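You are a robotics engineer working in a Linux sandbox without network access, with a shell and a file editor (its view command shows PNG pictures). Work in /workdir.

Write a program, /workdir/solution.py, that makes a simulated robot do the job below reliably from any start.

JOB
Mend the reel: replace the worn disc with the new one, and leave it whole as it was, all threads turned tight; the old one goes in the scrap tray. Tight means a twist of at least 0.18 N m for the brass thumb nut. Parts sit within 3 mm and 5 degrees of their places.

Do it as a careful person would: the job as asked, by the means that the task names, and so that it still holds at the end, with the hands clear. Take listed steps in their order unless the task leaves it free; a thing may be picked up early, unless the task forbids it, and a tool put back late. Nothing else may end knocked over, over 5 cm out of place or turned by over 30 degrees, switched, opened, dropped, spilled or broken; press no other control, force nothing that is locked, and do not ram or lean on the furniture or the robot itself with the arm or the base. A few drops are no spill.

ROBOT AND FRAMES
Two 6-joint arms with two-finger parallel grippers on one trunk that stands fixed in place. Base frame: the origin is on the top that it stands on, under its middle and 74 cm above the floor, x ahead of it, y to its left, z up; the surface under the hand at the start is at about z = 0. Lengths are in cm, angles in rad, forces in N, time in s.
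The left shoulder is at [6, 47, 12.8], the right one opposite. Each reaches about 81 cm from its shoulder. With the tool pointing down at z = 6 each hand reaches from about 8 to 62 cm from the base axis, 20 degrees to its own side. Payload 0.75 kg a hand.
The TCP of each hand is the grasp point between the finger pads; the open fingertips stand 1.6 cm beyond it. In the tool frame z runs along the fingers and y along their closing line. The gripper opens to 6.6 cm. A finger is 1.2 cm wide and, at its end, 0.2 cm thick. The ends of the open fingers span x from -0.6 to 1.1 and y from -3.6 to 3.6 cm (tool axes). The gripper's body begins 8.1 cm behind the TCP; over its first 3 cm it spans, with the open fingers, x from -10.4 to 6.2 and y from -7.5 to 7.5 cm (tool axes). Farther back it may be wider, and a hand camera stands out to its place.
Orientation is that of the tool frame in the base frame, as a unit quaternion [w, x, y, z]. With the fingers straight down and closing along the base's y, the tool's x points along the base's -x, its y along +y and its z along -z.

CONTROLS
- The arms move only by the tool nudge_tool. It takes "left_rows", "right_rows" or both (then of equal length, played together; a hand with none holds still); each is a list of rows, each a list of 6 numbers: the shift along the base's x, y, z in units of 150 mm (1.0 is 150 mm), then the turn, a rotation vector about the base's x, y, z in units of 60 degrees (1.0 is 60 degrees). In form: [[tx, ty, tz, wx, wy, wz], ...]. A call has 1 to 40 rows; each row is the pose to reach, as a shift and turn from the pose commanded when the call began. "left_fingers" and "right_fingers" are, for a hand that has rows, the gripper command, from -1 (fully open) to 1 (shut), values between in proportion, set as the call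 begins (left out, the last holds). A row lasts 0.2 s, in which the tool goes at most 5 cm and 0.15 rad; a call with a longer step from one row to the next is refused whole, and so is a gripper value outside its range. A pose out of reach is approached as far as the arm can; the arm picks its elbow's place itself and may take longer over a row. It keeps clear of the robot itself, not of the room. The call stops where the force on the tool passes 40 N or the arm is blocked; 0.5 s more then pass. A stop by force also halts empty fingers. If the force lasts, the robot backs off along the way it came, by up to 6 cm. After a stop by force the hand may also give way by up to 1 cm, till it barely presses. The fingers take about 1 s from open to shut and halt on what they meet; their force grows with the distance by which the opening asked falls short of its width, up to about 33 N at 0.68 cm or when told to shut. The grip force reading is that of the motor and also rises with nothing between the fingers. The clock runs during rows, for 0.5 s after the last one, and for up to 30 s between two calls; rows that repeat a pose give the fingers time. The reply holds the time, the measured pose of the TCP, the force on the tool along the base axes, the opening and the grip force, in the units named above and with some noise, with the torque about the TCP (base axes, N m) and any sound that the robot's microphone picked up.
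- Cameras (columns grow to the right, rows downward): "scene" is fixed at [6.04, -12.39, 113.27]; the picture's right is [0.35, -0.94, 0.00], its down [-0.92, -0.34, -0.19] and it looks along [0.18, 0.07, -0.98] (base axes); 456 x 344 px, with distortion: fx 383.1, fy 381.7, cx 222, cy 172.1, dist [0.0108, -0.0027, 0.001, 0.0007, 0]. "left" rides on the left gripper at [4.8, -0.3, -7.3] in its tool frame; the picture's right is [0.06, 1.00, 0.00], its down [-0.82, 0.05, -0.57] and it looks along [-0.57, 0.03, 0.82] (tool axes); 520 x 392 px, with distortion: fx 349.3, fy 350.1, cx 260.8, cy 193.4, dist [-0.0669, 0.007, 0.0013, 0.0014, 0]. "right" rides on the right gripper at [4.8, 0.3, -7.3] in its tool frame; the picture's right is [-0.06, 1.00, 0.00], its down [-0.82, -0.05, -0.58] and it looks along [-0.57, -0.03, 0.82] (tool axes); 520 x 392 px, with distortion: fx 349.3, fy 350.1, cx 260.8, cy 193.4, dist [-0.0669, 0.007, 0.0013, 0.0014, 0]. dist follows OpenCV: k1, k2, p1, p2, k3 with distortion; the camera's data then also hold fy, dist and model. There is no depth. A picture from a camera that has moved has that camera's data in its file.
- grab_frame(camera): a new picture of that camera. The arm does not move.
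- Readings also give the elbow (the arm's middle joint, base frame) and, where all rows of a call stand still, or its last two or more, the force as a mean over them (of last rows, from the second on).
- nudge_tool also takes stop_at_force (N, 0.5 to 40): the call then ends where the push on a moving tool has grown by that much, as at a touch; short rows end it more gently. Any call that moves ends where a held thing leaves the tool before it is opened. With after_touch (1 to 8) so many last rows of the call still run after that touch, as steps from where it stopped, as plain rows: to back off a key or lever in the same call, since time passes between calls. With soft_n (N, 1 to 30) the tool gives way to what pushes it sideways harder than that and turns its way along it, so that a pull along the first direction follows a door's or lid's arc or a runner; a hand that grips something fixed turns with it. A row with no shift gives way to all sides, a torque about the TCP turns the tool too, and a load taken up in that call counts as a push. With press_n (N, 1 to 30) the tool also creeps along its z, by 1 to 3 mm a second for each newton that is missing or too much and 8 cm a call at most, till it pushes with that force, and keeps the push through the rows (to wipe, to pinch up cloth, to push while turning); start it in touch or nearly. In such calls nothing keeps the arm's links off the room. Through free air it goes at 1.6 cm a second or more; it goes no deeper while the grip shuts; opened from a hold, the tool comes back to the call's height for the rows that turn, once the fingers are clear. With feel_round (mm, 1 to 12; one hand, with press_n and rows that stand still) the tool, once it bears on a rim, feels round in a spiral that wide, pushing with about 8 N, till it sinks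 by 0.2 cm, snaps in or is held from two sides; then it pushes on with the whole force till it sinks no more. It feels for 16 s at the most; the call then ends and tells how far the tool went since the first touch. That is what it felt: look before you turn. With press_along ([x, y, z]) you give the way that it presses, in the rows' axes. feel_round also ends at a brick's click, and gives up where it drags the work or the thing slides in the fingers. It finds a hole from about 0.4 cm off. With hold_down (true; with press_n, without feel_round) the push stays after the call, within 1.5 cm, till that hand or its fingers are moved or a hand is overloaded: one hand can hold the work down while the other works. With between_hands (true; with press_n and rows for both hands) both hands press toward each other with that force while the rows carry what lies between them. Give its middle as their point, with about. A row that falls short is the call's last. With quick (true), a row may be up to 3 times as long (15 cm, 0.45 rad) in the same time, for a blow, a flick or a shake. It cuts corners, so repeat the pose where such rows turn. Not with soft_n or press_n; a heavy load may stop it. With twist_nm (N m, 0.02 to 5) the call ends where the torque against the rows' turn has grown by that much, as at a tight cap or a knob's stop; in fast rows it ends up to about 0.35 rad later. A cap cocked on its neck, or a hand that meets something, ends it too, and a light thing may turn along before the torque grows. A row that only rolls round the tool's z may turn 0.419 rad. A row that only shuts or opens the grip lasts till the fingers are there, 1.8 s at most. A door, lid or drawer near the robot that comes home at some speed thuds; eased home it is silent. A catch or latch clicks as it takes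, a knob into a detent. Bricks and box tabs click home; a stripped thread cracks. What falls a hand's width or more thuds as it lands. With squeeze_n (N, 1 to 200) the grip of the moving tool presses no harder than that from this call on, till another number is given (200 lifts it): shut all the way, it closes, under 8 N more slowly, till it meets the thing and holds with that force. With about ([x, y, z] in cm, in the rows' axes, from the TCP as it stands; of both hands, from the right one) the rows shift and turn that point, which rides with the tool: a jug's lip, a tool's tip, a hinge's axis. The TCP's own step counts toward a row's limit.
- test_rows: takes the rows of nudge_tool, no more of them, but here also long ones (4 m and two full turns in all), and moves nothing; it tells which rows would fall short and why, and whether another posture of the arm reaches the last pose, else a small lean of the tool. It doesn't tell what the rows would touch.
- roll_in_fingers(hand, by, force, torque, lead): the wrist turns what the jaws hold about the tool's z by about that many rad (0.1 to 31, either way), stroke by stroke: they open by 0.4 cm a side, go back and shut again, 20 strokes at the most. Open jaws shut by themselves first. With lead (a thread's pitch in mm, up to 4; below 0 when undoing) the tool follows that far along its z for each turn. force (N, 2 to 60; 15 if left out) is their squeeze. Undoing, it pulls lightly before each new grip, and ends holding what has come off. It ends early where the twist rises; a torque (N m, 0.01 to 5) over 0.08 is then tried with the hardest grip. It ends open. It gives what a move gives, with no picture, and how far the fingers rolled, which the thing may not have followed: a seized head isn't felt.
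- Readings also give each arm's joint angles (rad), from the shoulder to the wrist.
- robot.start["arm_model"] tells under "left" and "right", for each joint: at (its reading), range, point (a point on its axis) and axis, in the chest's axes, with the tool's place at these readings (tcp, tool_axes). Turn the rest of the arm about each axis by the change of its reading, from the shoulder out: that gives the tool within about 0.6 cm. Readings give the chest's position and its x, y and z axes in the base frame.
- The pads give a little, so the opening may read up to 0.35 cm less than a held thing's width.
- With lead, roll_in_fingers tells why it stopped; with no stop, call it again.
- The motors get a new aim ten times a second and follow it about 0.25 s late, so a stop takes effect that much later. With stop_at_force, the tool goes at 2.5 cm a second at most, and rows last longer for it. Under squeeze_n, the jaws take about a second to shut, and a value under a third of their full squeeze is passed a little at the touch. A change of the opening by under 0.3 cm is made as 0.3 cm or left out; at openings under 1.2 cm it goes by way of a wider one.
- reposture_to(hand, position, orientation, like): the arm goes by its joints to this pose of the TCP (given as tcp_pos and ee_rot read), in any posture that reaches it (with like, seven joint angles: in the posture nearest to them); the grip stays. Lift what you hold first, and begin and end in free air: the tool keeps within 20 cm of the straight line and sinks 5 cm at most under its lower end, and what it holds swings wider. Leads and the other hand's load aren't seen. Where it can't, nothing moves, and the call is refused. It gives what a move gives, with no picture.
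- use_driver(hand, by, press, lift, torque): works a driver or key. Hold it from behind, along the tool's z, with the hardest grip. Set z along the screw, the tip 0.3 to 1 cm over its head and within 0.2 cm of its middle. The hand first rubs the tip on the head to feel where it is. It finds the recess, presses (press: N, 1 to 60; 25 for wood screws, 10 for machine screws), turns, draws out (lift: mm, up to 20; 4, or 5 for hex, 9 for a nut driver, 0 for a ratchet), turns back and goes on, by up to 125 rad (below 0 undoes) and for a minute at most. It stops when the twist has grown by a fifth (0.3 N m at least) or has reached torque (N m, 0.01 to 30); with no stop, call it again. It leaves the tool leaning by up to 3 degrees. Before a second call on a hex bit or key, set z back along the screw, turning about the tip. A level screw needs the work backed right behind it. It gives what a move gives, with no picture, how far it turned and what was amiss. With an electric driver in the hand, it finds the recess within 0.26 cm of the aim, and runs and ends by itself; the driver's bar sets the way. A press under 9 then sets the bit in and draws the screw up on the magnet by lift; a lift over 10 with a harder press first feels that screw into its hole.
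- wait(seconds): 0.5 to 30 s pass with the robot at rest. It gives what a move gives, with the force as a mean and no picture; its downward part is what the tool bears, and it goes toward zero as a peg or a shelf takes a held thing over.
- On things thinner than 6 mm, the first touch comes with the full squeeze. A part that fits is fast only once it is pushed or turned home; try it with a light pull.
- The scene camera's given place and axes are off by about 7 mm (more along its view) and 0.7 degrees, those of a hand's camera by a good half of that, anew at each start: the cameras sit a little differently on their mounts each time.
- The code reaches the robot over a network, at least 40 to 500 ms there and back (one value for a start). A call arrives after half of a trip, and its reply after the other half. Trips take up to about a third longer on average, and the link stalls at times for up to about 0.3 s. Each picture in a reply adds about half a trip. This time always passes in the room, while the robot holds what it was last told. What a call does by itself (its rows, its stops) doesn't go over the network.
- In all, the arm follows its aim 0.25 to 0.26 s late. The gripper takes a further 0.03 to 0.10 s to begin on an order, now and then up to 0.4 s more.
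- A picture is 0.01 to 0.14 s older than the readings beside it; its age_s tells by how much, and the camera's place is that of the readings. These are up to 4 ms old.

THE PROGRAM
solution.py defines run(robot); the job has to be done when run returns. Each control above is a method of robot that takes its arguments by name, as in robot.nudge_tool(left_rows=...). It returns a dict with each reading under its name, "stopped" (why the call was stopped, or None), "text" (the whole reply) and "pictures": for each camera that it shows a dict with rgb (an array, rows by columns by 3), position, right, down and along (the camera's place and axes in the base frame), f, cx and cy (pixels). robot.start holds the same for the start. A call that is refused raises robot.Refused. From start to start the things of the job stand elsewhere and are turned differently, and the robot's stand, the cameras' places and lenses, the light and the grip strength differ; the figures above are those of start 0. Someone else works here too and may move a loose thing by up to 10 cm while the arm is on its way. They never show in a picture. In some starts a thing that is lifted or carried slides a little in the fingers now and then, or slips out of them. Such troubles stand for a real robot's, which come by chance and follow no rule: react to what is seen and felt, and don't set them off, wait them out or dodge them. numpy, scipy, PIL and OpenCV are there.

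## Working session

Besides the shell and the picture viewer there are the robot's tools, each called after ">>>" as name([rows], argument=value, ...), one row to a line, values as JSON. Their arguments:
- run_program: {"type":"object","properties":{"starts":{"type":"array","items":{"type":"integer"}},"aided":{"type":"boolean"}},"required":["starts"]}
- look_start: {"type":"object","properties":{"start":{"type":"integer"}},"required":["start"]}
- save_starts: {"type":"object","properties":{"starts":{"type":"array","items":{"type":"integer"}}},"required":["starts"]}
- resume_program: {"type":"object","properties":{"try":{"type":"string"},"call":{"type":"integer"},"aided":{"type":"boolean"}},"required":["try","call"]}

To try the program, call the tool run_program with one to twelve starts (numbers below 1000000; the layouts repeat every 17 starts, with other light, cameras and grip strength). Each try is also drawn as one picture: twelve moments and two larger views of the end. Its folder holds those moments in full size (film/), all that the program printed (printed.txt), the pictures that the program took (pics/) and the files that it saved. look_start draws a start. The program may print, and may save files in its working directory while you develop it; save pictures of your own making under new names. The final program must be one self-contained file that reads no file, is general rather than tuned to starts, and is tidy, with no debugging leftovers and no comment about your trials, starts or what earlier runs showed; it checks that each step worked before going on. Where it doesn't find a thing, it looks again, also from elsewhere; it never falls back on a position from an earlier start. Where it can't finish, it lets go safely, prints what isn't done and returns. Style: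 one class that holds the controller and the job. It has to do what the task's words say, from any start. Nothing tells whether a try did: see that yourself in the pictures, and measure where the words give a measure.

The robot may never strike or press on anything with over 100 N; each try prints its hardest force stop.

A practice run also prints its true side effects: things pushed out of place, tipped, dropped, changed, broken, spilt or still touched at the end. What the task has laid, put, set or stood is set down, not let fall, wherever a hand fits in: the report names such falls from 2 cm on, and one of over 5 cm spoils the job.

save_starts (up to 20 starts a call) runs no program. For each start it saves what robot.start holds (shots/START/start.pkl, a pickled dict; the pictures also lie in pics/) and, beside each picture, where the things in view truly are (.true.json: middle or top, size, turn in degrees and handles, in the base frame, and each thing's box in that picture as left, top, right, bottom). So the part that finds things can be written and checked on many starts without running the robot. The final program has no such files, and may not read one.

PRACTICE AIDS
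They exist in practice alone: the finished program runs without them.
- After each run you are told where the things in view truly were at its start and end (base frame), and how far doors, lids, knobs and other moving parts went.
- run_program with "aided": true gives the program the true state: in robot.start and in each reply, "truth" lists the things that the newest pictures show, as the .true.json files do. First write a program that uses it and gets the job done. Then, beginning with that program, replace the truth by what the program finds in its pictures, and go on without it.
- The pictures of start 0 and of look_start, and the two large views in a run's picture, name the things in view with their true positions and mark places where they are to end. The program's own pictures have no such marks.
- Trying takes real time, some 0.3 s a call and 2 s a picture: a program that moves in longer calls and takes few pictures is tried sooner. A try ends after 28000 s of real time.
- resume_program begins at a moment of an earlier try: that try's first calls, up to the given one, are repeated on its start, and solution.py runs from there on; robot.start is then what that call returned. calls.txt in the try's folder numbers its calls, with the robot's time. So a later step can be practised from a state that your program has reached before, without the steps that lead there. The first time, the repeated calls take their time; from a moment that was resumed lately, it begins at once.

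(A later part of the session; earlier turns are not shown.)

View /workdir/viz/m.png

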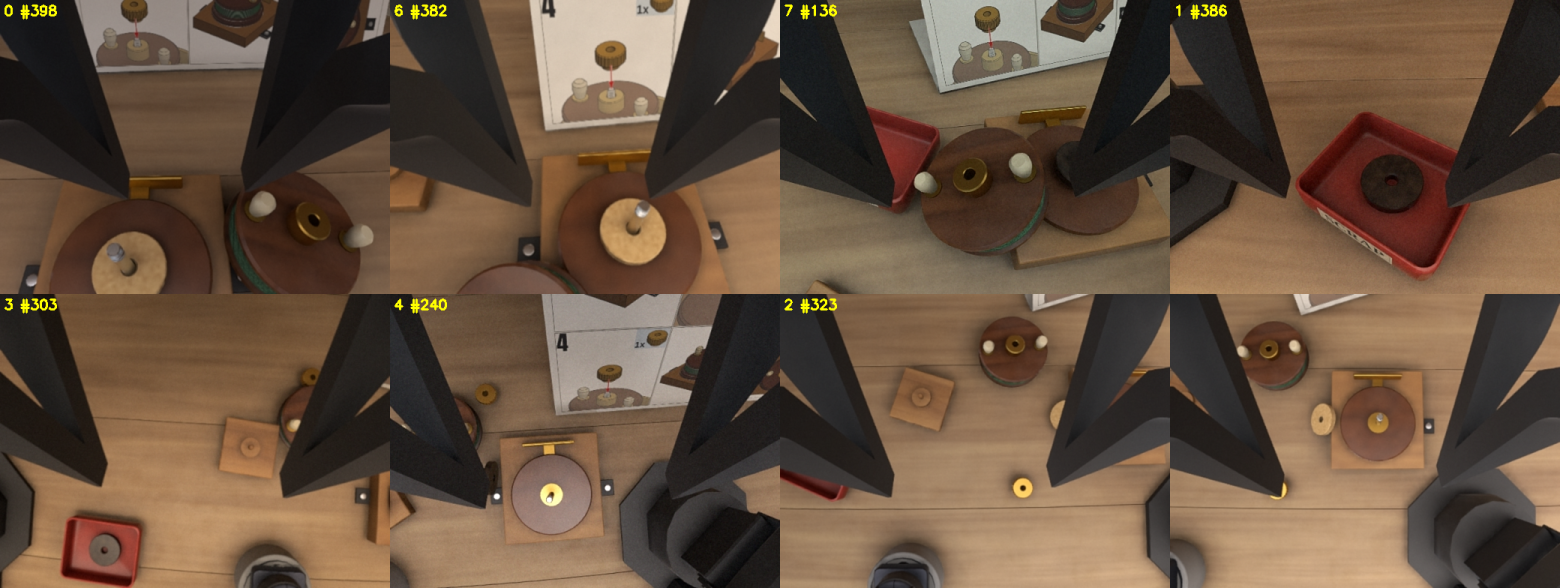

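```bash
cd /workdir && ls dev runs && cp dev/core.py dev/core_v4.py && wc -l dev/core.py && sed -n 1,330p dev/core.py
```

```text
dev:
base.py
calls.py
core.py
core_old.py
core_v1.py
core_v2.py
core_v3.py
ctx.sh
e1.py
e10.py
e11.py
e12.py
e2.py
e3.py
e4.py
e5.py
e6.py
e7.py
e8.py
e9.py
ed.py
err.py
err2.py
fingfit.py
full.py
geo.py
hooks.py
l.sh
mont.py
nutdata.py
off.py
offp.py
reelfit.py
sol_019.py
sysid.py
t.py
t2.py
tt.py
vis.py

runs:
002_start0
003_start0
003_start1
003_start2
003_start9
004_start0
005_start0
006_start0
007_start0
008_start0
009_start0
010_start0
010_start104
011_start0
011_start1
011_start10
011_start11
011_start12
011_start13
011_start16
011_start3
011_start4
011_start6
011_start7
011_start9
012_start0
012_start7
013_start0
013_start7
014_start0
014_start1
014_start2
014_start3
014_start4
014_start5
015_start2
015_start3
016_start10
016_start11
016_start12
016_start13
016_start14
016_start15
016_start2
016_start3
016_start6
016_start7
016_start8
016_start9
017_start10
017_start11
017_start12
017_start13
017_start14
017_start15
017_start2
017_start3
017_start6
017_start7
017_start8
017_start9
018_start11
018_start13
018_start17
018_start18
018_start19
018_start20
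018_start21
018_start22
018_start24
018_start26
018_start31
018_start33
019_start201
019_start202
019_start203
019_start204
019_start205
019_start206
019_start207
019_start208
019_start209
019_start210
019_start211
019_start212
020_start210
021_start210
022_start210
023_start18
023_start19
023_start21
023_start26
024_start17
024_start19
024_start21
024_start26
025_start13
025_start19
025_start21
025_start22
025_start24
025_start33
026_start0
026_start1
026_start2
026_start3
026_start4
026_start5
026_start6
026_start7
1002 dev/core.py
"""Mends the reel: nut off, spool off, worn disc to the scrap tray, new disc on, spool on, nut tight.

Lengths are in cm. The arms' readings are some millimetres and degrees off, so every part is measured
with the hand camera, by fitting its outline to the picture's edges, just before it is touched.
"""
from types import SimpleNamespace as Data

import cv2
import numpy as np
from numpy.linalg import inv, norm
from scipy.optimize import least_squares
from scipy.spatial.transform import Rotation

UP = np.array([0., 0., 1.])
DOWN = np.diag([-1., 1., -1.])
OTHER = {'left': 'right', 'right': 'left'}
JOINTS = [0, 1, 3, 4, 5, 6]
PLAY = np.array([.003, .005, .004, .001, .001, .003])    # how far friction lets each joint trail, rad
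TIP = 1.6           # the fingertips beyond the TCP
STUD = 8.85         # the spindle's top
CRUISE = 11.        # the height at which things pass over the reel
PITCH = .125        # of the nut's thread
TIGHT = .24         # the twist that counts as tight, N m: what the job asks and a margin
STROKE = 5.2        # how far the wrist turns the nut in one grip, rad
SURVEY = [('right', -30), ('left', 11), ('left', 29), ('right', -9)]
TABLE = np.stack(np.meshgrid(np.arange(-10., 56), np.arange(-55., 56), 0., indexing='ij'), -1)[:, :, 0]

# Shapes are lists of ('round', x, y, radius, z0, z1, edges) and ('box', x0, x1, y0, y1, z0, z1, edges).
# The edges that show well: t far top, n near top, b near bottom, s sides; h marks a hole, which hides nothing.
PLATE = [('round', 0, 0, 5.6, 2.51, 3.27, 'tb')]
BASE = PLATE + [('box', -6.72, 8.26, -7.01, 7.01, 0, 2.29, 'tnbs'), ('box', 5.2, 7.3, -3.7, 3.7, 2.2, 4, ''),
                ('box', -1.2, 1.2, 7, 9.25, 0, .2, 'tb'), ('box', -1.2, 1.2, -9.25, -7, 0, .2, 'tb'),
                ('round', 0, 8.29, .39, .2, .68, 'tb'), ('round', 0, -8.29, .39, .2, .68, 'tb'),
                ('round', 0, 0, .4, 3.8, STUD, 's')]
SPOOL = [('round', 0, 0, 5.2, 0, .5, ''), ('round', 0, 0, 4.8, .5, 2.5, ''), ('round', 0, 0, 5.2, 2.55, 2.78, 'tb'),
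         ('round', 0, 0, 1.36, 3, 4.3, 'bs')]
KNOBS = [('round', 0, y, r, z0, z1, edges) for y in (-3.89, 3.89)
         for r, z0, z1, edges in ((.77, 4.2, 4.75, 'ts'), (.8, 3, 4.2, ''))]
BORE = [('round', 0, 0, 1.36, 4.3, 4.4, 'tnh'), ('round', 0, 0, .5, 4.3, 4.4, 'tnh')]
NUT_FACE = [('round', 0, 0, 1.41, 1.7, 1.8, 'th'), ('round', 0, 0, 1.36, 1.7, 1.8, 'nh'), ('round', 0, 0, .445, 1, 1.79, 'tnh')]
NUT = NUT_FACE[1:] + [('round', 0, 0, 1.47, .72, 1.7, 'tbs'), ('round', 0, 0, .85, 0, .72, 'tnbs'),
                      ('round', 0, 0, .445, .01, .8, 'tnh')]
DISC = [('round', 0, 0, 2.4, 0, .9, 'tnbs'), ('round', 0, 0, .5, 0, .9, 'tnh')]
TRAY = [('box', -4.5, 4.5, -5.5, 5.5, 0, 2.8, 'tnb')]


def frame(rotation=None, position=(0, 0, 0)):
    pose = np.eye(4)
    pose[:3, 3] = position
    if rotation is not None:
        pose[:3, :3] = rotation
    return pose


def turn(vector):
    return Rotation.from_rotvec(vector).as_matrix()


def twist(x):
    return frame(turn(x[3:]), x[:3])


def gap(goal, pose):
    """The shift and the turn that lead from pose to goal."""
    return np.r_[goal[:3, 3] - pose[:3, 3], Rotation.from_matrix(goal[:3, :3] @ pose[:3, :3].T).as_rotvec()]


def apply(pose, points):
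    return np.asarray(points) @ pose[:3, :3].T + pose[:3, 3]


def upright(position, yaw=0.):
    return frame(turn(UP * yaw), position)


def shifted(pose, shift):
    return frame(None, shift) @ pose


def yaw_of(pose):
    return np.arctan2(-pose[0, 1], pose[1, 1])


def righting(axis):
    """The smallest turn that sets axis upright."""
    normal = np.cross(axis, UP)
    return turn(normal * np.arctan2(norm(normal), axis[2]) / max(norm(normal), 1e-12))


def raised(shape, height):
    return [solid[:-3] + (solid[-3] + height, solid[-2] + height, solid[-1]) for solid in shape]


def fallen_nut(tilt, height):
    """The nut tipped toward x, with its head's middle at that height, and the turns at which to look for it."""
    rotation = turn([0, tilt, 0])
    shape = Data(solids=NUT, lie=frame(rotation, height * UP - 1.26 * rotation[:, 2]))
    return tilt, shape, np.radians(np.arange(0, 360 if tilt < np.pi else 1, 20))


def ring(radius, z):
    angles = np.arange(24) * np.pi / 12
    return np.c_[radius * np.cos(angles), radius * np.sin(angles), z + 0 * angles]


def half_turn(angle):
    """The smallest angle that differs from the given one by half turns."""
    return (angle + np.pi / 2) % np.pi - np.pi / 2


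class ReelMender:
    def __init__(self, robot):
        self.robot = robot
        self.now = dict(robot.start)
        self.arms = {hand: Data(model=robot.start['arm_model'][hand], lean=np.eye(3), doubt=.06, mount=None,
                                part=None, held=None, parked=False) for hand in OTHER}
        for hand, arm in self.arms.items():
            arm.aim = turn(UP * yaw_of(self.pose(hand))) @ DOWN
            arm.shoulder = np.add(self.now['chest position'], arm.model['point'][1])

        # core: the round solids, which look alike at any turn; rests: the heights at which it may be found;
        # grip: the TCP from its foot; seat: its foot on the reel; mouth: where its hole begins.
        def thing(name, shape, core, radius, top, rests, turns=0, falls=(), **more):
            return Data(name=name, shape=shape, core=core, radius=radius, top=top, rests=rests, falls=falls,
                        turns=np.radians(np.arange(0, turns + 1, 5)), pose=None, tilt=0, lost=False, misses=0, **more)
        disc = dict(width=4.8, gape=6.6, squeeze=20, grip=(.3, 0, 1.8), seat=3.8, mouth=0)
        self.worn = thing('worn disc', DISC, DISC, 2.4, .9, (0, 3), **disc)
        self.new = thing('new disc', DISC, DISC, 2.4, .9, (0, 2.2), **disc)
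        self.spool = thing('spool', SPOOL + KNOBS + BORE, SPOOL + BORE, 5.2, 5, (0, 3.6), 175,
                           width=2.75, gape=3.7, squeeze=200, grip=(.3, 0, 4.85), seat=3.6, mouth=1.1)
        self.nut = thing('nut', NUT, NUT, 1.5, 1.8, (0, 3, 7),
                         falls=[fallen_nut(.855, 1.47), fallen_nut(np.pi / 2, 1.47), fallen_nut(np.pi, .7)],
                         width=3, gape=4.2, squeeze=200, grip=(0, 0, 2), seat=8, mouth=0)
        self.tray = thing('scrap tray', TRAY, None, 7, 2.8, (0,), 175)
        self.reel = thing('reel', BASE, PLATE + raised(SPOOL, 3.6) + raised(NUT, 8), 10.5, 9.8, (0,), 355)
        self.parts = [self.worn, self.new, self.spool, self.nut]
        self.taken = []
        self.tight = False
        self.wood = {}
        self.free = self.spool_yaw = self.block = None

    # ---- moving ----

    def call(self, control, **arguments):
        reply = getattr(self.robot, control)(**arguments)
        self.now.update(reply)
        return reply

    def lean(self, hand):
        """The turn from the read pose to the true one; it goes round with the first joint."""
        heading = turn(UP * self.now[hand + '_joint angles'][0])
        return heading @ self.arms[hand].lean @ heading.T

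    def pose(self, hand):
        w, x, y, z = self.now[hand + '_ee_rot']
        return frame(self.lean(hand) @ Rotation.from_quat([x, y, z, w]).as_matrix(), self.now[hand + '_tcp_pos'])

    def lead(self, hand, move):
        """The way that a command has to go beyond move, as friction makes each turning joint trail."""
        model, chain, columns = self.arms[hand].model, frame(None, self.now['chest position']), []
        for j in JOINTS:
            axis, point = np.array(model['axis'][j]), np.array(model['point'][j])
            way = chain[:3, :3] @ axis
            columns.append(np.r_[np.cross(way, self.now[hand + '_tcp_pos'] - apply(chain, point)), way])
            rotation = turn(axis * (self.now[hand + '_joint angles'][j] - model['at'][j]))
            chain = chain @ frame(rotation, point - rotation @ point)
        jacobian = np.array(columns).T
        return jacobian @ (PLAY * np.clip(np.linalg.lstsq(jacobian, move, rcond=1e-3)[0] / .002, -1, 1))

    def nudge(self, hand, move, lead=None, stride=3., swing=.13, rest=0, **options):
        """Shifts and turns the commanded pose by move; it goes further by lead first and takes that back."""
        count = int(max(1, np.ceil(norm(move[:3]) / stride), np.ceil(norm(move[3:]) / swing)))
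        path = [move * k / count for k in range(1, count + 1)]
        if lead is not None:
            path = [row + lead for row in path + [move] * 3] + [move]
        rows = np.array(path + [move] * rest) / np.repeat([15, np.radians(60)], 3)
        reply = self.call('nudge_tool', **{hand + '_rows': rows.tolist()}, **options)
        arm = self.arms[hand]
        arm.aim = self.lean(hand).T @ self.pose(hand)[:3, :3] if reply['stopped'] else turn(move[3:]) @ arm.aim
        part = arm.part
        if part:
            part.pose = self.pose(hand) @ arm.held
            if 'left the tool' in (reply['stopped'] or '') or self.now[hand + '_width'] < part.width - 1:
                part.lost, arm.part = True, None
                raise RuntimeError(f'the {part.name} slipped out of the fingers')
        return reply

    def miss(self, hand, goal):
        move = gap(goal, self.pose(hand))
        return np.r_[move[:3], self.lean(hand).T @ move[3:]]

    def go(self, hand, goal, within=.4, tries=4):
        """A straight move that is corrected until the readings agree with goal, or something bears the tool."""
        for _ in range(tries):
            move = self.miss(hand, goal)
            if max(norm(move[:3]), norm(move[3:]) * 6) < within:
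                return
            stopped = self.nudge(hand, move, self.lead(hand, move), 2 if self.arms[hand].part else 3)['stopped']
            if stopped:
                raise RuntimeError(f'the {hand} hand was stopped: {stopped}')
            if -1 < move[2] < 0 and self.now[hand + '_wrist_force'][2] > 15:
                self.nudge(hand, move * [0, 0, -1, 0, 0, 0])
                break
        if norm(self.miss(hand, goal)[:3]) > within + 1.5:
            raise RuntimeError(f'the {hand} hand did not get to {goal[:3, 3].round()}')

    def reaches(self, hand, position, spare=0.):
        return norm(position + 20 * UP - self.arms[hand].shoulder, axis=-1) < 60 - spare

    def rise(self, hand, height):
        """Goes straight up, and toward the shoulder as far as the reach asks for it."""
        goal = self.pose(hand)
        if goal[2, 3] < height - .5:
            goal[2, 3] = height
            while not self.reaches(hand, goal[:3, 3]):
                goal[:2, 3] += (self.arms[hand].shoulder - goal[:3, 3])[:2] * .01
            self.go(hand, goal, 1)

    def travel(self, hand, goal, within=.4):
        """Takes the tool to goal over all that stands on the table and round the mast."""
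        arm = self.arms[hand]
        if not self.arms[OTHER[hand]].parked and (hand == 'left' or goal[1, 3] > -20):
            self.stand_by(OTHER[hand])
        arm.parked = False
        here, there = self.pose(hand)[:3, 3], goal[:3, 3]
        way = (there - here)[:2]
        if norm(way) > 7:
            height = CRUISE + (arm.part.grip[2] if arm.part else TIP)
            self.rise(hand, height)
            over = shifted(goal, UP * max(0, height - there[2]))
            share = -here[:2] @ way / (way @ way)
            nearest = here[:2] + share * way
            if .1 < share < .9 and norm(nearest) < 14:
                self.go(hand, frame(goal[:3, :3], [*nearest * 16 / norm(nearest), over[2, 3]]), 2)
            self.go(hand, over, 1)
        self.go(hand, goal, within)

    def stand_by(self, hand):
        self.rise(hand, 15)
        self.go(hand, self.tool_at([20, np.sign(self.arms[hand].shoulder[1]) * 33, 32]), 2)
        self.arms[hand].parked = True

    def slide(self, hand, goal, pace=.25, slack=0., force=6.):
        """Goes straight up or down to goal in short steps; returns the way that is left if it is held up."""
        sense, left, loads = np.sign(self.miss(hand, goal)[2]), [], []
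        way, steps = np.r_[sense * UP, 0, 0, 0], 4 if sense < 0 else 8
        while True:
            move = self.miss(hand, goal)
            left.append(move[2] * sense)
            loads.append(-sense * self.now[hand + '_wrist_force'][2])
            if left[-1] < .1:
                return 0.
            recent = left[1:][-steps:]
            behind = pace * (len(recent) - 1) - np.ptp(recent or 0)
            if len(left) > 2 and (behind > (steps - 1.8) * pace or loads[-1] > np.median(loads[1:-1]) + force):
                self.nudge(hand, self.lead(hand, -way) - max(behind, .1) * way)
                return left[-1]
            move[:2] *= .7 * max(0, 1 - slack / (norm(move[:2]) + 1e-9))
            move[2], move[3:] = sense * pace, (.15 if slack else .4) * move[3:]
            if self.nudge(hand, move + 1.5 * self.lead(hand, way) * (len(left) == 1))['stopped']:
                return left[-1]

    def roll(self, hand, angle, swing=.3, **options):
        """Turns the last joint alone; a positive angle is clockwise from above."""
        return self.nudge(hand, np.r_[0, 0, 0, self.arms[hand].aim[:, 2] * angle], swing=swing, **options)

    def fingers(self, hand, width, **options):
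        self.nudge(hand, np.zeros(6), rest=4, **{hand + '_fingers': float(np.clip(1 - width / 3.3, -1, 1))}, **options)
        return self.now[hand + '_width']

    @staticmethod
    def tool_at(position, yaw=0.):
        return frame(turn(UP * yaw) @ DOWN, position)

    # ---- seeing ----

    def look(self, hand):
        return self.view_of(self.call('grab_frame', camera=hand)['pictures'][hand], hand)

    def view_of(self, picture, hand):
        rgb = np.asarray(picture['rgb'], np.float32)
        view = Data(lens=picture, rgb=rgb, tone=cv2.GaussianBlur(np.log(rgb + 25), (0, 0), .8), hand=hand,
                    tool=self.pose(hand), width=self.now[hand + '_width'])
        mount = self.arms[hand].mount
        if mount is None:
            axes = Rotation.from_matrix(np.array([picture[k] for k in ('right', 'down', 'along')]).T).as_matrix()
            mount = inv(view.tool) @ frame(axes, picture['position'])
        view.mount, view.camera = mount, view.tool @ mount
        view.covered = self.finger_mask(view)
        smooth = cv2.GaussianBlur(view.tone, (0, 0), 1.2)
        dx, dy = (cv2.Sobel(smooth, cv2.CV_32F, *order) / 4 for order in ((1, 0), (0, 1)))
        xx, xy, yy = (3 * (a * b).sum(-1) - 8 * a.mean(-1) * b.mean(-1) for a, b in ((dx, dx), (dx, dy), (dy, dy)))
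        view.grain = np.float32(np.dstack([xx - yy, 2 * xy]) * (~view.covered / (xx + yy + .03 ** 2))[..., None])
        return view

    @staticmethod
    def project(view, points):
        """Pixels of points that are given in the camera's axes."""
        lens, depth = view.lens, np.maximum(points[..., 2], .1)
        x, y = np.clip(points[..., 0] / depth, -1.5, 1.5), np.clip(points[..., 1] / depth, -1.5, 1.5)
        k1, k2, p1, p2, k3 = lens['dist']
        r2 = x * x + y * y
        radial = 1 + r2 * (k1 + r2 * (k2 + r2 * k3))
        return np.stack([lens['f'] * (x * radial + 2 * p1 * x * y + p2 * (r2 + 2 * x * x)) + lens['cx'],
                         lens['fy'] * (y * radial + p1 * (r2 + 2 * y * y) + 2 * p2 * x * y) + lens['cy']], -1)

    @staticmethod
    def finger_corners(width, side):
        y = width / 2
        return np.array([(1.39, y + 1.51, -1.4), (.8, y + .16, TIP), (.8, y, TIP), (-.2, y, TIP),
                         (-2.38, y + .61, -4.4)]) * [1, side, 1]

    def finger_mask(self, view):
        mask = np.zeros(view.rgb.shape[:2], np.uint8)
        for side in (-1, 1):
            p = self.project(view, apply(inv(view.mount), self.finger_corners(view.width, side)))
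            outer, inner = p[1] + (p[0] - p[1]) * (1.7 if view.width < 3.8 else 6), p[3] + (p[4] - p[3]) * 2
            polygon = np.vstack([outer + [side * 600, -40], outer, p[1:4], inner, inner + [side * 900, 0]])
            cv2.fillPoly(mask, [polygon.round().astype(np.int32)], 1)
        return cv2.dilate(mask, np.ones((9, 9), np.uint8)) > 0

    def normals(self, view, pose, points, tangents):
        pixels = self.project(view, apply(pose, points))
        along = self.project(view, apply(pose, points + .01 * tangents)) - pixels
        return pixels, along[:, ::-1] * [-1, 1] / (norm(along, axis=1)[:, None] + 1e-12)

    @staticmethod
    def edges(view, pixels, normals, reach):
        """Offsets and strengths of the colour edges within reach of each pixel, along its normal."""
        offsets = np.arange(-reach - 1, reach + 1.01, .5)
```

```bash
cd /workdir && sed -n 330,680p dev/core.py
```

```text
        offsets = np.arange(-reach - 1, reach + 1.01, .5)
        lines = pixels[:, None] + offsets[:, None] * normals[:, None]
        profile = sum(cv2.remap(view.tone, (lines + aside * normals[:, None, ::-1] * [-1, 1]).astype(np.float32), None,
                                cv2.INTER_CUBIC, borderMode=cv2.BORDER_REPLICATE) for aside in (-1.2, 0, 1.2)) / 3
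        change = profile[:, 2:] - profile[:, :-2]
        slope = np.sqrt(change.mean(-1) ** 2 + 9 * change.var(-1))
        a, b, c = slope[:, :-2], slope[:, 1:-1], slope[:, 2:]
        peak = (b > a) & (b >= c) & (b > .012)
        return offsets[2:-2] + .25 * (a - c) / np.minimum(a - 2 * b + c, -1e-9) * peak, b * peak

    def calibrate(self, hand):
        """Finds how the camera sits on the gripper from the fingers' edges at two openings."""
        views = []
        for width in (3, 6.6):
            self.fingers(hand, width)
            views.append(self.look(hand))
        x = np.zeros(6)
        for reach in (35, 20, 10, 5, 3, 2):
            found = []
            for view in views:
                lines = [(corners[a], corners[b], np.linspace(*span)[:, None])
                         for corners in (self.finger_corners(view.width, side) for side in (-1, 1))
                         for a, b, span in ((1, 0, (.12, 1, 14)), (2, 3, (.2, .8, 6)), (3, 4, (.05, .9, 24)))]
                points = np.vstack([a + (b - a) * s for a, b, s in lines])
                tangents = np.vstack([(b - a) + 0 * s for a, b, s in lines])
                pixels, normals = self.normals(view, inv(twist(x) @ views[0].mount), points, tangents)
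                offsets, strength = self.edges(view, pixels, normals, reach)
                hits = pixels + normals * np.take_along_axis(offsets, strength.argmax(1)[:, None], 1)
                found.append((points, hits, normals * (strength.max(1) > .06)[:, None]))
            points, hits, normals = map(np.vstack, zip(*found))

            def misses(x):
                pixels = self.project(view, apply(inv(twist(x) @ views[0].mount), points))
                return np.r_[((pixels - hits) * normals).sum(1), x / [.6, .6, .6, .01, .01, .01]]
            result = least_squares(misses, x, loss='cauchy', f_scale=reach / 4)
            x = result.x
        share = np.mean((abs(result.fun[:-6]) < .7) & normals.any(1))
        if share > .6:
            self.arms[hand].mount = twist(x) @ views[0].mount
        return share > .6

    @staticmethod
    def solid_edges(solid, eye, spacing):
        """Pieces (points, tangents) of the edges that one solid shows to the eye."""
        wanted = solid[-1]
        if solid[0] == 'round':
            x, y, radius, z0, z1 = solid[1:6]
            end_on = not z0 < eye[2] < z1
            if eye[2] < z0:
                z0, z1 = z1, z0
            facing = np.arctan2(eye[1] - y, eye[0] - x)
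            half = np.arccos(min(1, radius / max(np.hypot(eye[0] - x, eye[1] - y), 1e-6)))
            count = int(np.clip(2 * np.pi * radius / spacing, 20, 90))
            angles = (np.arange(count) + .5) * 2 * np.pi / count - np.pi
            near = abs(angles) < half
            for edge, part, z in (('t', ~near & end_on, z1), ('n', near, z1), ('b', near, z0)):
                if edge in wanted:
                    cos, sin = np.cos(angles[part] + facing), np.sin(angles[part] + facing)
                    yield np.c_[x + radius * cos, y + radius * sin, z + 0 * cos], np.c_[-sin, cos, 0 * cos]
            if 's' in wanted and half > .6:
                heights = np.linspace(z0, z1, max(2, int(1.5 * abs(z1 - z0) / spacing)) + 2)[1:-1, None] * UP
                for angle in (facing - half, facing + half):
                    yield heights + [x + radius * np.cos(angle), y + radius * np.sin(angle), 0], UP + 0 * heights
            return
        ends = np.reshape(solid[1:7], (3, 2))
        seen = np.c_[eye < ends[:, 0], eye > ends[:, 1]]
        for axis, (a, b) in enumerate(((1, 2), (0, 2), (0, 1))):
            for i, j in ((0, 0), (0, 1), (1, 0), (1, 1)):
                edge = 's' if axis == 2 else 'b' if j == 0 else 'n' if seen[a, i] else 't'
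                if edge in wanted and (seen[a, i] != seen[b, j] or (edge == 'n' and seen[b, j])):
                    along = np.linspace(*ends[axis], max(2, int(np.ptp(ends[axis]) / spacing)) + 2)[1:-1]
                    points = np.zeros((len(along), 3))
                    points[:, axis], points[:, a], points[:, b] = along, ends[a, i], ends[b, j]
                    yield points, np.eye(3)[axis] + 0 * points

    @staticmethod
    def hides(solid, eye, points, margin=.08):
        rays = np.where(abs(eye - points) < 1e-6, 1e-6, eye - points)
        if solid[0] == 'round':
            x, y, radius, z0, z1 = solid[1:6]
            enter, leave = np.sort((np.array([[z0 + .05], [z1 - .05]]) - points[:, 2]) / rays[:, 2], 0).clip(0, 1)
            off, flat = points[:, :2] - [x, y], rays[:, :2]
            nearest = np.clip(-(off * flat).sum(1) / (flat ** 2).sum(1), enter, leave)
            return (leave > enter) & (norm(off + nearest[:, None] * flat, axis=1) < radius + margin)
        ends = np.reshape(solid[1:7], (3, 2)) + np.outer([margin, margin, -.05], [-1, 1])
        crossings = np.sort((ends - points[..., None]) / rays[..., None], -1).clip(0, 1)
        return crossings[..., 0].max(1) < crossings[..., 1].min(1)

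    def outline(self, shape, eye, spacing=.4):
        if isinstance(shape, Data):
            points, tangents = self.outline(shape.solids, apply(inv(shape.lie), eye), spacing)
            return apply(shape.lie, points), tangents @ shape.lie[:3, :3].T
        pieces = [(points, tangents, np.full(len(points), k)) for k, solid in enumerate(shape)
                  for points, tangents in self.solid_edges(solid, eye, spacing)]
        points, tangents, owner = map(np.concatenate, zip(*pieces))
        seen = np.ones(len(points), bool)
        for k, solid in enumerate(shape):
            if 'h' not in solid[-1]:
                seen &= (owner == k) | ~self.hides(solid, eye, points)
        return points[seen], tangents[seen]

    @staticmethod
    def in_sight(view, pixels):
        rows, columns = view.covered.shape
        u, v = pixels[..., 0].round().astype(int), pixels[..., 1].round().astype(int)
        return (u > 2) & (u < columns - 3) & (v > 2) & (v < rows - 3) & \
            ~view.covered[v.clip(0, rows - 1), u.clip(0, columns - 1)]

    def search(self, view, shape, pose, span, pitch=.2, turns=(0,)):
        """Slides the shape about pose, in its own x and y, to where the picture's edges follow it best."""
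        steps = np.arange(-round(span / pitch), round(span / pitch) + 1) * pitch
        grid = np.stack(np.meshgrid(steps, steps, [0.]), -1).reshape(-1, 3)
        best = Data(pose=pose, score=-np.inf)
        for angle in turns:
            turned = pose @ upright((0, 0, 0), angle)
            seen_from = inv(view.camera) @ turned
            points, tangents = self.outline(shape, inv(seen_from)[:3, 3], .7)
            nx, ny = self.normals(view, seen_from, points, tangents)[1].T
            pixels = self.project(view, apply(seen_from, grid[:, None] + points)).astype(np.float32)
            found = cv2.remap(view.grain, pixels, None, cv2.INTER_LINEAR)
            score = (found * np.c_[nx * nx - ny * ny, 2 * nx * ny]).sum(-1).mean(1)
            if score.max() > best.score:
                best = Data(pose=turned @ frame(None, grid[score.argmax()]), score=score.max())
        return best

    def fit(self, view, shape, pose, doubt):
        """Refines pose on the picture's edges; doubt is how far its six values may be off."""
        start, x, stiffness = inv(view.camera) @ pose, np.zeros(6), 1 / np.square(doubt)
        for reach in (8, 6, 4, 2.5, 2):
            points, tangents = self.outline(shape, inv(start @ twist(x))[:3, 3], .3)
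            pixels, normals = self.normals(view, start @ twist(x), points, tangents)
            seen = self.in_sight(view, pixels)
            if seen.sum() < 15:
                return Data(pose=pose, match=0., seen=0.)
            points, pixels, normals = points[seen], pixels[seen], normals[seen]
            offsets, strength = self.edges(view, pixels, normals, reach)
            choice = (np.minimum(strength, .15) ** .7 * np.exp(-1.4 * (offsets / reach) ** 2)).argmax(1)[:, None]
            hits = pixels + normals * np.take_along_axis(offsets, choice, 1)
            trust = np.minimum(np.take_along_axis(strength, choice, 1)[:, 0] / .05, 1)

            def misses(x):
                return ((self.project(view, apply(start @ twist(x), points)) - hits) * normals).sum(1)
            for _ in range(4):
                miss = misses(x)
                slopes = np.array([misses(x + dx) - miss for dx in np.eye(6) * 1e-4]) * 1e4
                weighted = slopes * trust / (1 + (4 * miss / reach) ** 2) * (2 / reach) ** 2
                x = x - np.linalg.solve(weighted @ slopes.T + np.diag(stiffness), weighted @ miss + stiffness * x)
        return Data(pose=pose @ twist(x), match=np.mean((abs(miss) < 1.4) * trust ** 2), seen=seen.mean())

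    def level(self, view, pose):
        """Takes the lean of a thing that stands upright as the hand's own; returns the thing's pose without it."""
        arm, rotation = self.arms[view.hand], righting(pose[:3, 2])
        heading = turn(UP * self.now[view.hand + '_joint angles'][0])
        arm.lean, arm.doubt = heading.T @ rotation @ heading @ arm.lean, .012
        about_tool = frame(rotation, view.tool[:3, 3] - rotation @ view.tool[:3, 3])
        view.tool, view.camera = about_tool @ view.tool, about_tool @ view.camera
        return about_tool @ pose

    def tones(self, view, points, blur=1.):
        """The picture's colours at points of the room, and which of these points are in sight."""
        pixels = self.project(view, apply(inv(view.camera), points)).astype(np.float32)
        tones = cv2.remap(cv2.GaussianBlur(view.tone, (0, 0), blur), np.array(pixels, ndmin=3), None, cv2.INTER_LINEAR)
        return tones.reshape(points.shape), self.in_sight(view, pixels)

    @staticmethod
    def is_red(tones):
        return tones @ [1, -2, 1] > .25

    # ---- finding ----

    def survey(self, hand, y, x=17):
        """A picture from high above, looking straight down."""
        self.travel(hand, frame(turn([0, .55, 0]) @ DOWN, [x, y, 32]), 1)
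        self.arms[hand].parked = abs(y) > 25
        if self.arms[hand].mount is None:
            self.calibrate(hand)
        return self.look(hand)

    def map_table(self, views):
        """Notes the table's colour, and marks the places that show bare table in every picture."""
        seen, other = np.zeros((2,) + TABLE.shape[:2], bool)
        for view in views:
            tones, shown = self.tones(view, TABLE, 3)
            self.wood[view.hand] = np.median(tones[shown], 0)
            tint = tones - self.wood[view.hand]
            seen |= shown
            other |= shown & ((abs(tint @ [1, 0, -1]) > .2) | (abs(tint @ [1, -2, 1]) > .14) | (abs(tint.mean(-1) + .1) > .6))
        self.free = seen & ~other

    def spot(self, view, thing):
        """Searches a whole picture for a thing; returns how well it matches, and its pose."""
        if thing is self.tray:
            tones, shown = self.tones(view, TABLE + 1.5 * UP)
            count, labels, stats, _ = cv2.connectedComponentsWithStats(np.uint8(shown & self.is_red(tones)))
            blobs = [(stats[k, 4] / 100, upright(TABLE[labels == k].mean(0))) for k in range(1, count) if 25 < stats[k, 4] < 150]
            return max(blobs, key=lambda blob: blob[0], default=(0, None))
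        tiles = [upright((x, y, z)) for x in range(0, 60, 12) for y in range(-60, 61, 12) for z in thing.rests]
        tiles = [tile for tile in tiles
                 if (abs(self.project(view, (inv(view.camera) @ tile)[:3, 3]) - [260, 196]) < [330, 270]).all()]
        for _, shape, turns in [(0, thing.core, (0,)), *thing.falls[::-1]]:
            hits = [self.search(view, shape, tile, 6, .25, turns) for tile in tiles]
            for hit in sorted(hits, key=lambda hit: -hit.score)[:8]:
                found = self.fit(view, shape, hit.pose, [1, 1, 1, .03, .03, .15 if len(turns) > 1 else .01])
                if hit.score > .3 and found.match > .75 and found.seen > .6 and self.looks_like(view, thing, found.pose):
                    return hit.score, upright(found.pose[:3, 3])
        return 0, None

    def looks_like(self, view, thing, pose):
        """Tells the parts from the leaflet's drawings, the nut from wood and the spool's hub, and the discs apart."""
        if thing is self.reel or thing is self.tray:
            return True
        around, shown = self.tones(view, apply(pose, ring(thing.radius + .7, 0)))
        if np.sum(shown & ((around - self.wood[view.hand]) @ [1, 0, -1] < -.2)) > .6 * shown.sum():
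            return False
        if thing is self.nut:
            face = self.tones(view, apply(pose, ring(1, 1.3)))[0]
            brass, glare = (face - self.wood[view.hand]) @ [0, 1, -1] > .2, face[:, 1] > 5.5
            eye, middle = apply(inv(self.spool.pose), [view.camera[:3, 3], pose[:3, 3] + 1.2 * UP])
            hidden = any(self.hides(solid, eye, middle[None], .8)[0] for solid in SPOOL + KNOBS)
            return np.mean(brass | glare) > .5 and not hidden
        face, shown = self.tones(view, apply(pose, ring(1.5, .9)))
        dark = np.median(face[shown, 0]) < np.median(view.tone[~view.covered, 0]) - .2
        return thing is self.spool or dark == (thing is self.worn)

    def find(self, thing, views=()):
        """Finds a thing in the given pictures, else in new ones from more and more places."""
        score, pose = max((self.spot(view, thing) for view in views), key=lambda hit: hit[0], default=(0, None))
        last = 0 if thing.pose is None else thing.pose[1, 3]
        places = sorted(SURVEY, key=lambda place: abs(place[1] - last))
        for hand, y, x in [(hand, y + out * np.sign(y), x) for out, x in ((0, 17), (6, 23), (-5, 12)) for hand, y in places]:
            if score:
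                break
            score, pose = self.spot(self.survey(hand, y, x), thing)
        if not score:
            raise LookupError(f'the {thing.name} is nowhere to be seen')
        thing.pose = pose

    def measure(self, view, thing, span):
        """Corrects a thing's pose, and the hand's lean, by a close picture; tells whether the thing was there."""
        riders = self.stack() if thing is self.reel else []
        whole = thing.shape + [solid for part in riders for solid in raised(part.core, part.seat)]
        lean = self.arms[view.hand].doubt * (2 if thing is self.reel else .3 if thing is self.tray else 1)
        pose, doubt = thing.pose, [1, 1, 1, lean, lean]
        if thing.core and len(thing.turns) > 1:
            pose, span = self.fit(view, thing.core, self.search(view, thing.core, pose, span).pose, doubt + [.001]).pose, .2
        fits = []
        halves = np.array_split(thing.turns, min(2, len(thing.turns)))
        for tilt, shape, turns in [(0, whole, half) for half in halves] + list(thing.falls):
            yaw = .15 if len(turns) > 1 or thing is self.reel else .001
            fits.append((self.fit(view, shape, self.search(view, shape, pose, span, .2, turns).pose, doubt + [yaw]), tilt))
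        # The upright nut's outline fits one that lies on its face fairly well, but not the other way round.
        found, tilt = max(fits, key=lambda fit: (fit[0].match + .1 * (fit[1] == np.pi)) * self.looks_like(view, thing, fit[0].pose))
        if found.match < (.68 if thing is self.reel else .6) or found.seen < .3 or not self.looks_like(view, thing, found.pose):
            return False
        pose = found.pose if thing is self.tray or tilt else self.level(view, found.pose)
        for part in riders:
            part.pose = shifted(part.pose, (pose - thing.pose)[:3, 3])
        thing.pose, thing.tilt, thing.lost = upright(pose[:3, 3], yaw_of(pose)), tilt, False
        return True

    def sight(self, hand, thing):
        """Measures a thing from two heights."""
        self.fingers(hand, 6.6)
        back = np.clip(thing.radius - 3.5, 0, 1.5)
        for offset, span in (((-3 - back, 0, 10), 4.4), ((-back, 0, 6 if thing is self.tray else 4), 1.4)):
            self.travel(hand, self.tool_at(thing.pose[:3, 3] + offset + thing.top * UP))
            view = self.look(hand)
            if not self.measure(view, thing, span):
                self.find(thing, [view])
                raise RuntimeError(f'the {thing.name} was not where it had been')
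        return view

    def in_hand(self, hand):
        """Measures how the held part sits in the fingers; returns the picture with that part covered."""
        arm, view = self.arms[hand], self.look(hand)
        part, is_spool = arm.part, arm.part is self.spool
        shape = NUT_FACE if part is self.nut else part.shape
        whole = Data(**{**vars(view), 'covered': view.covered & is_spool})
        hits = [self.search(view, shape, view.tool @ shifted(arm.held, UP * slid), .8, .1, np.arange(-2, 3) * .1 * is_spool)
                for slid in (0, .3, .6, -.3)]
        found = max((self.fit(whole, shape, hit.pose, [.5, .5, .5, .1, .1, .1 if is_spool else .001]) for hit in hits),
                    key=lambda found: found.match)
        if found.match < .5:
            raise RuntimeError(f'the {part.name} does not sit well in the fingers')
        part.pose, arm.held = found.pose, inv(view.tool) @ found.pose
        rims = np.vstack([ring(part.radius + .15, z) for z in (0, min(part.top, 3))])
        hull = cv2.convexHull(self.project(view, apply(inv(view.mount) @ arm.held, rims)).astype(np.int32))
        view.covered = cv2.fillConvexPoly(np.uint8(view.covered), hull, 1) > 0
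        view.grain[view.covered] = 0
        return view

    def room(self, part, shifts=(0,)):
        """How far each place on the table is from all but the part; the least of that over the shifts along x."""
        room = cv2.distanceTransform(np.uint8(self.free), cv2.DIST_L2, 5) - 1.5
        things = [(thing.pose[:3, 3], thing.radius) for thing in (self.reel, self.tray, *self.parts) if thing is not part]
        for position, radius in things + [(self.block, 6), (np.zeros(3), 11)] + self.taken:
            room = np.minimum(room, norm((TABLE - position)[..., :2], axis=-1) - radius)
        return np.min([np.roll(room, -shift, 0) for shift in shifts], 0)

    def free_place(self, part, hands):
        """A place on the bare table, within reach of the hands and near the reel, with room for part and hand."""
        room, spare = self.room(part), 3 if part.tilt else 0
        leaning = self.room(part, (-10, -5, 0, 6, 12)) if part.tilt else room
        score = np.minimum(leaning - max(part.radius, 3.5), 4) - .06 * norm(TABLE - self.reel.pose[:3, 3], axis=-1)
        score[room < part.radius] = -np.inf
        for hand in hands:
            too_near = norm(TABLE - self.arms[hand].shoulder, axis=-1) < 25 + 2 * spare
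            score[too_near | ~self.reaches(hand, TABLE + 15 * UP, 1 + spare)] = -np.inf
        if not np.isfinite(score.max()):
            raise LookupError(f'there is no room to put the {part.name} down')
        return TABLE[np.unravel_index(score.argmax(), score.shape)]

    # ---- handling ----

    def grip(self, hand, part, squeeze=None):
        if abs(self.fingers(hand, 0, squeeze_n=squeeze or part.squeeze) - part.width + .1) > .4:
            part.lost = True
            raise RuntimeError(f'the fingers missed the {part.name}')
        self.arms[hand].part, self.arms[hand].held = part, inv(self.pose(hand)) @ part.pose

    def release(self, hand, lift=0.):
        """Opens the fingers a little, and draws them straight up by lift."""
        arm, start = self.arms[hand], self.pose(hand)
        part, arm.part = arm.part, None
        part.pose = upright(part.pose[:3, 3], yaw_of(part.pose))
        self.fingers(hand, part.width + 1.1)
        if lift:
            self.slide(hand, shifted(start, lift * UP), .6, force=20)

    def holding_at(self, hand, position, yaw=0.):
        """The tool's pose, turned by yaw, that holds its part at position, upright or as nearly so as the table lets it."""
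        part, held, tool = self.arms[hand].part, self.arms[hand].held, self.tool_at((0, 0, 0), yaw)
        axis = (tool @ held)[:3, :3] @ [np.sin(part.tilt), 0, np.cos(part.tilt)]
        if part.tilt:
            angle = np.arctan2(axis[0], axis[2])
            tool = frame(turn([0, np.clip(-angle, -.8, .6) * (abs(angle) < 2.85), 0])) @ tool
            return shifted(tool, position + 1.2 * UP - apply(tool @ held, UP))
        if part is not self.nut:
            tool = frame(righting(axis)) @ tool
        return shifted(tool, position - (tool @ held)[:3, 3])

    def grasp_of(self, hand, part):
        """The tool's pose for taking a part; it leans back for a nut that lies on its face, where there is room."""
        position = part.pose[:3, 3]
        cell = norm(TABLE - position, axis=-1).argmin()
        if part.tilt == np.pi and self.room(part, (6, 12)).flat[cell] > 2 and self.reaches(hand, position + 15 * UP, 3):
            return frame(turn([0, .6, 0]) @ DOWN, position + (.7, 0, 1.6))
        yaw = half_turn(yaw_of(part.pose) if part is self.spool or 0 < part.tilt < np.pi else part.misses)
        return self.tool_at(position + turn(UP * yaw) @ part.grip, yaw)

    def pick(self, hand, part):
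```

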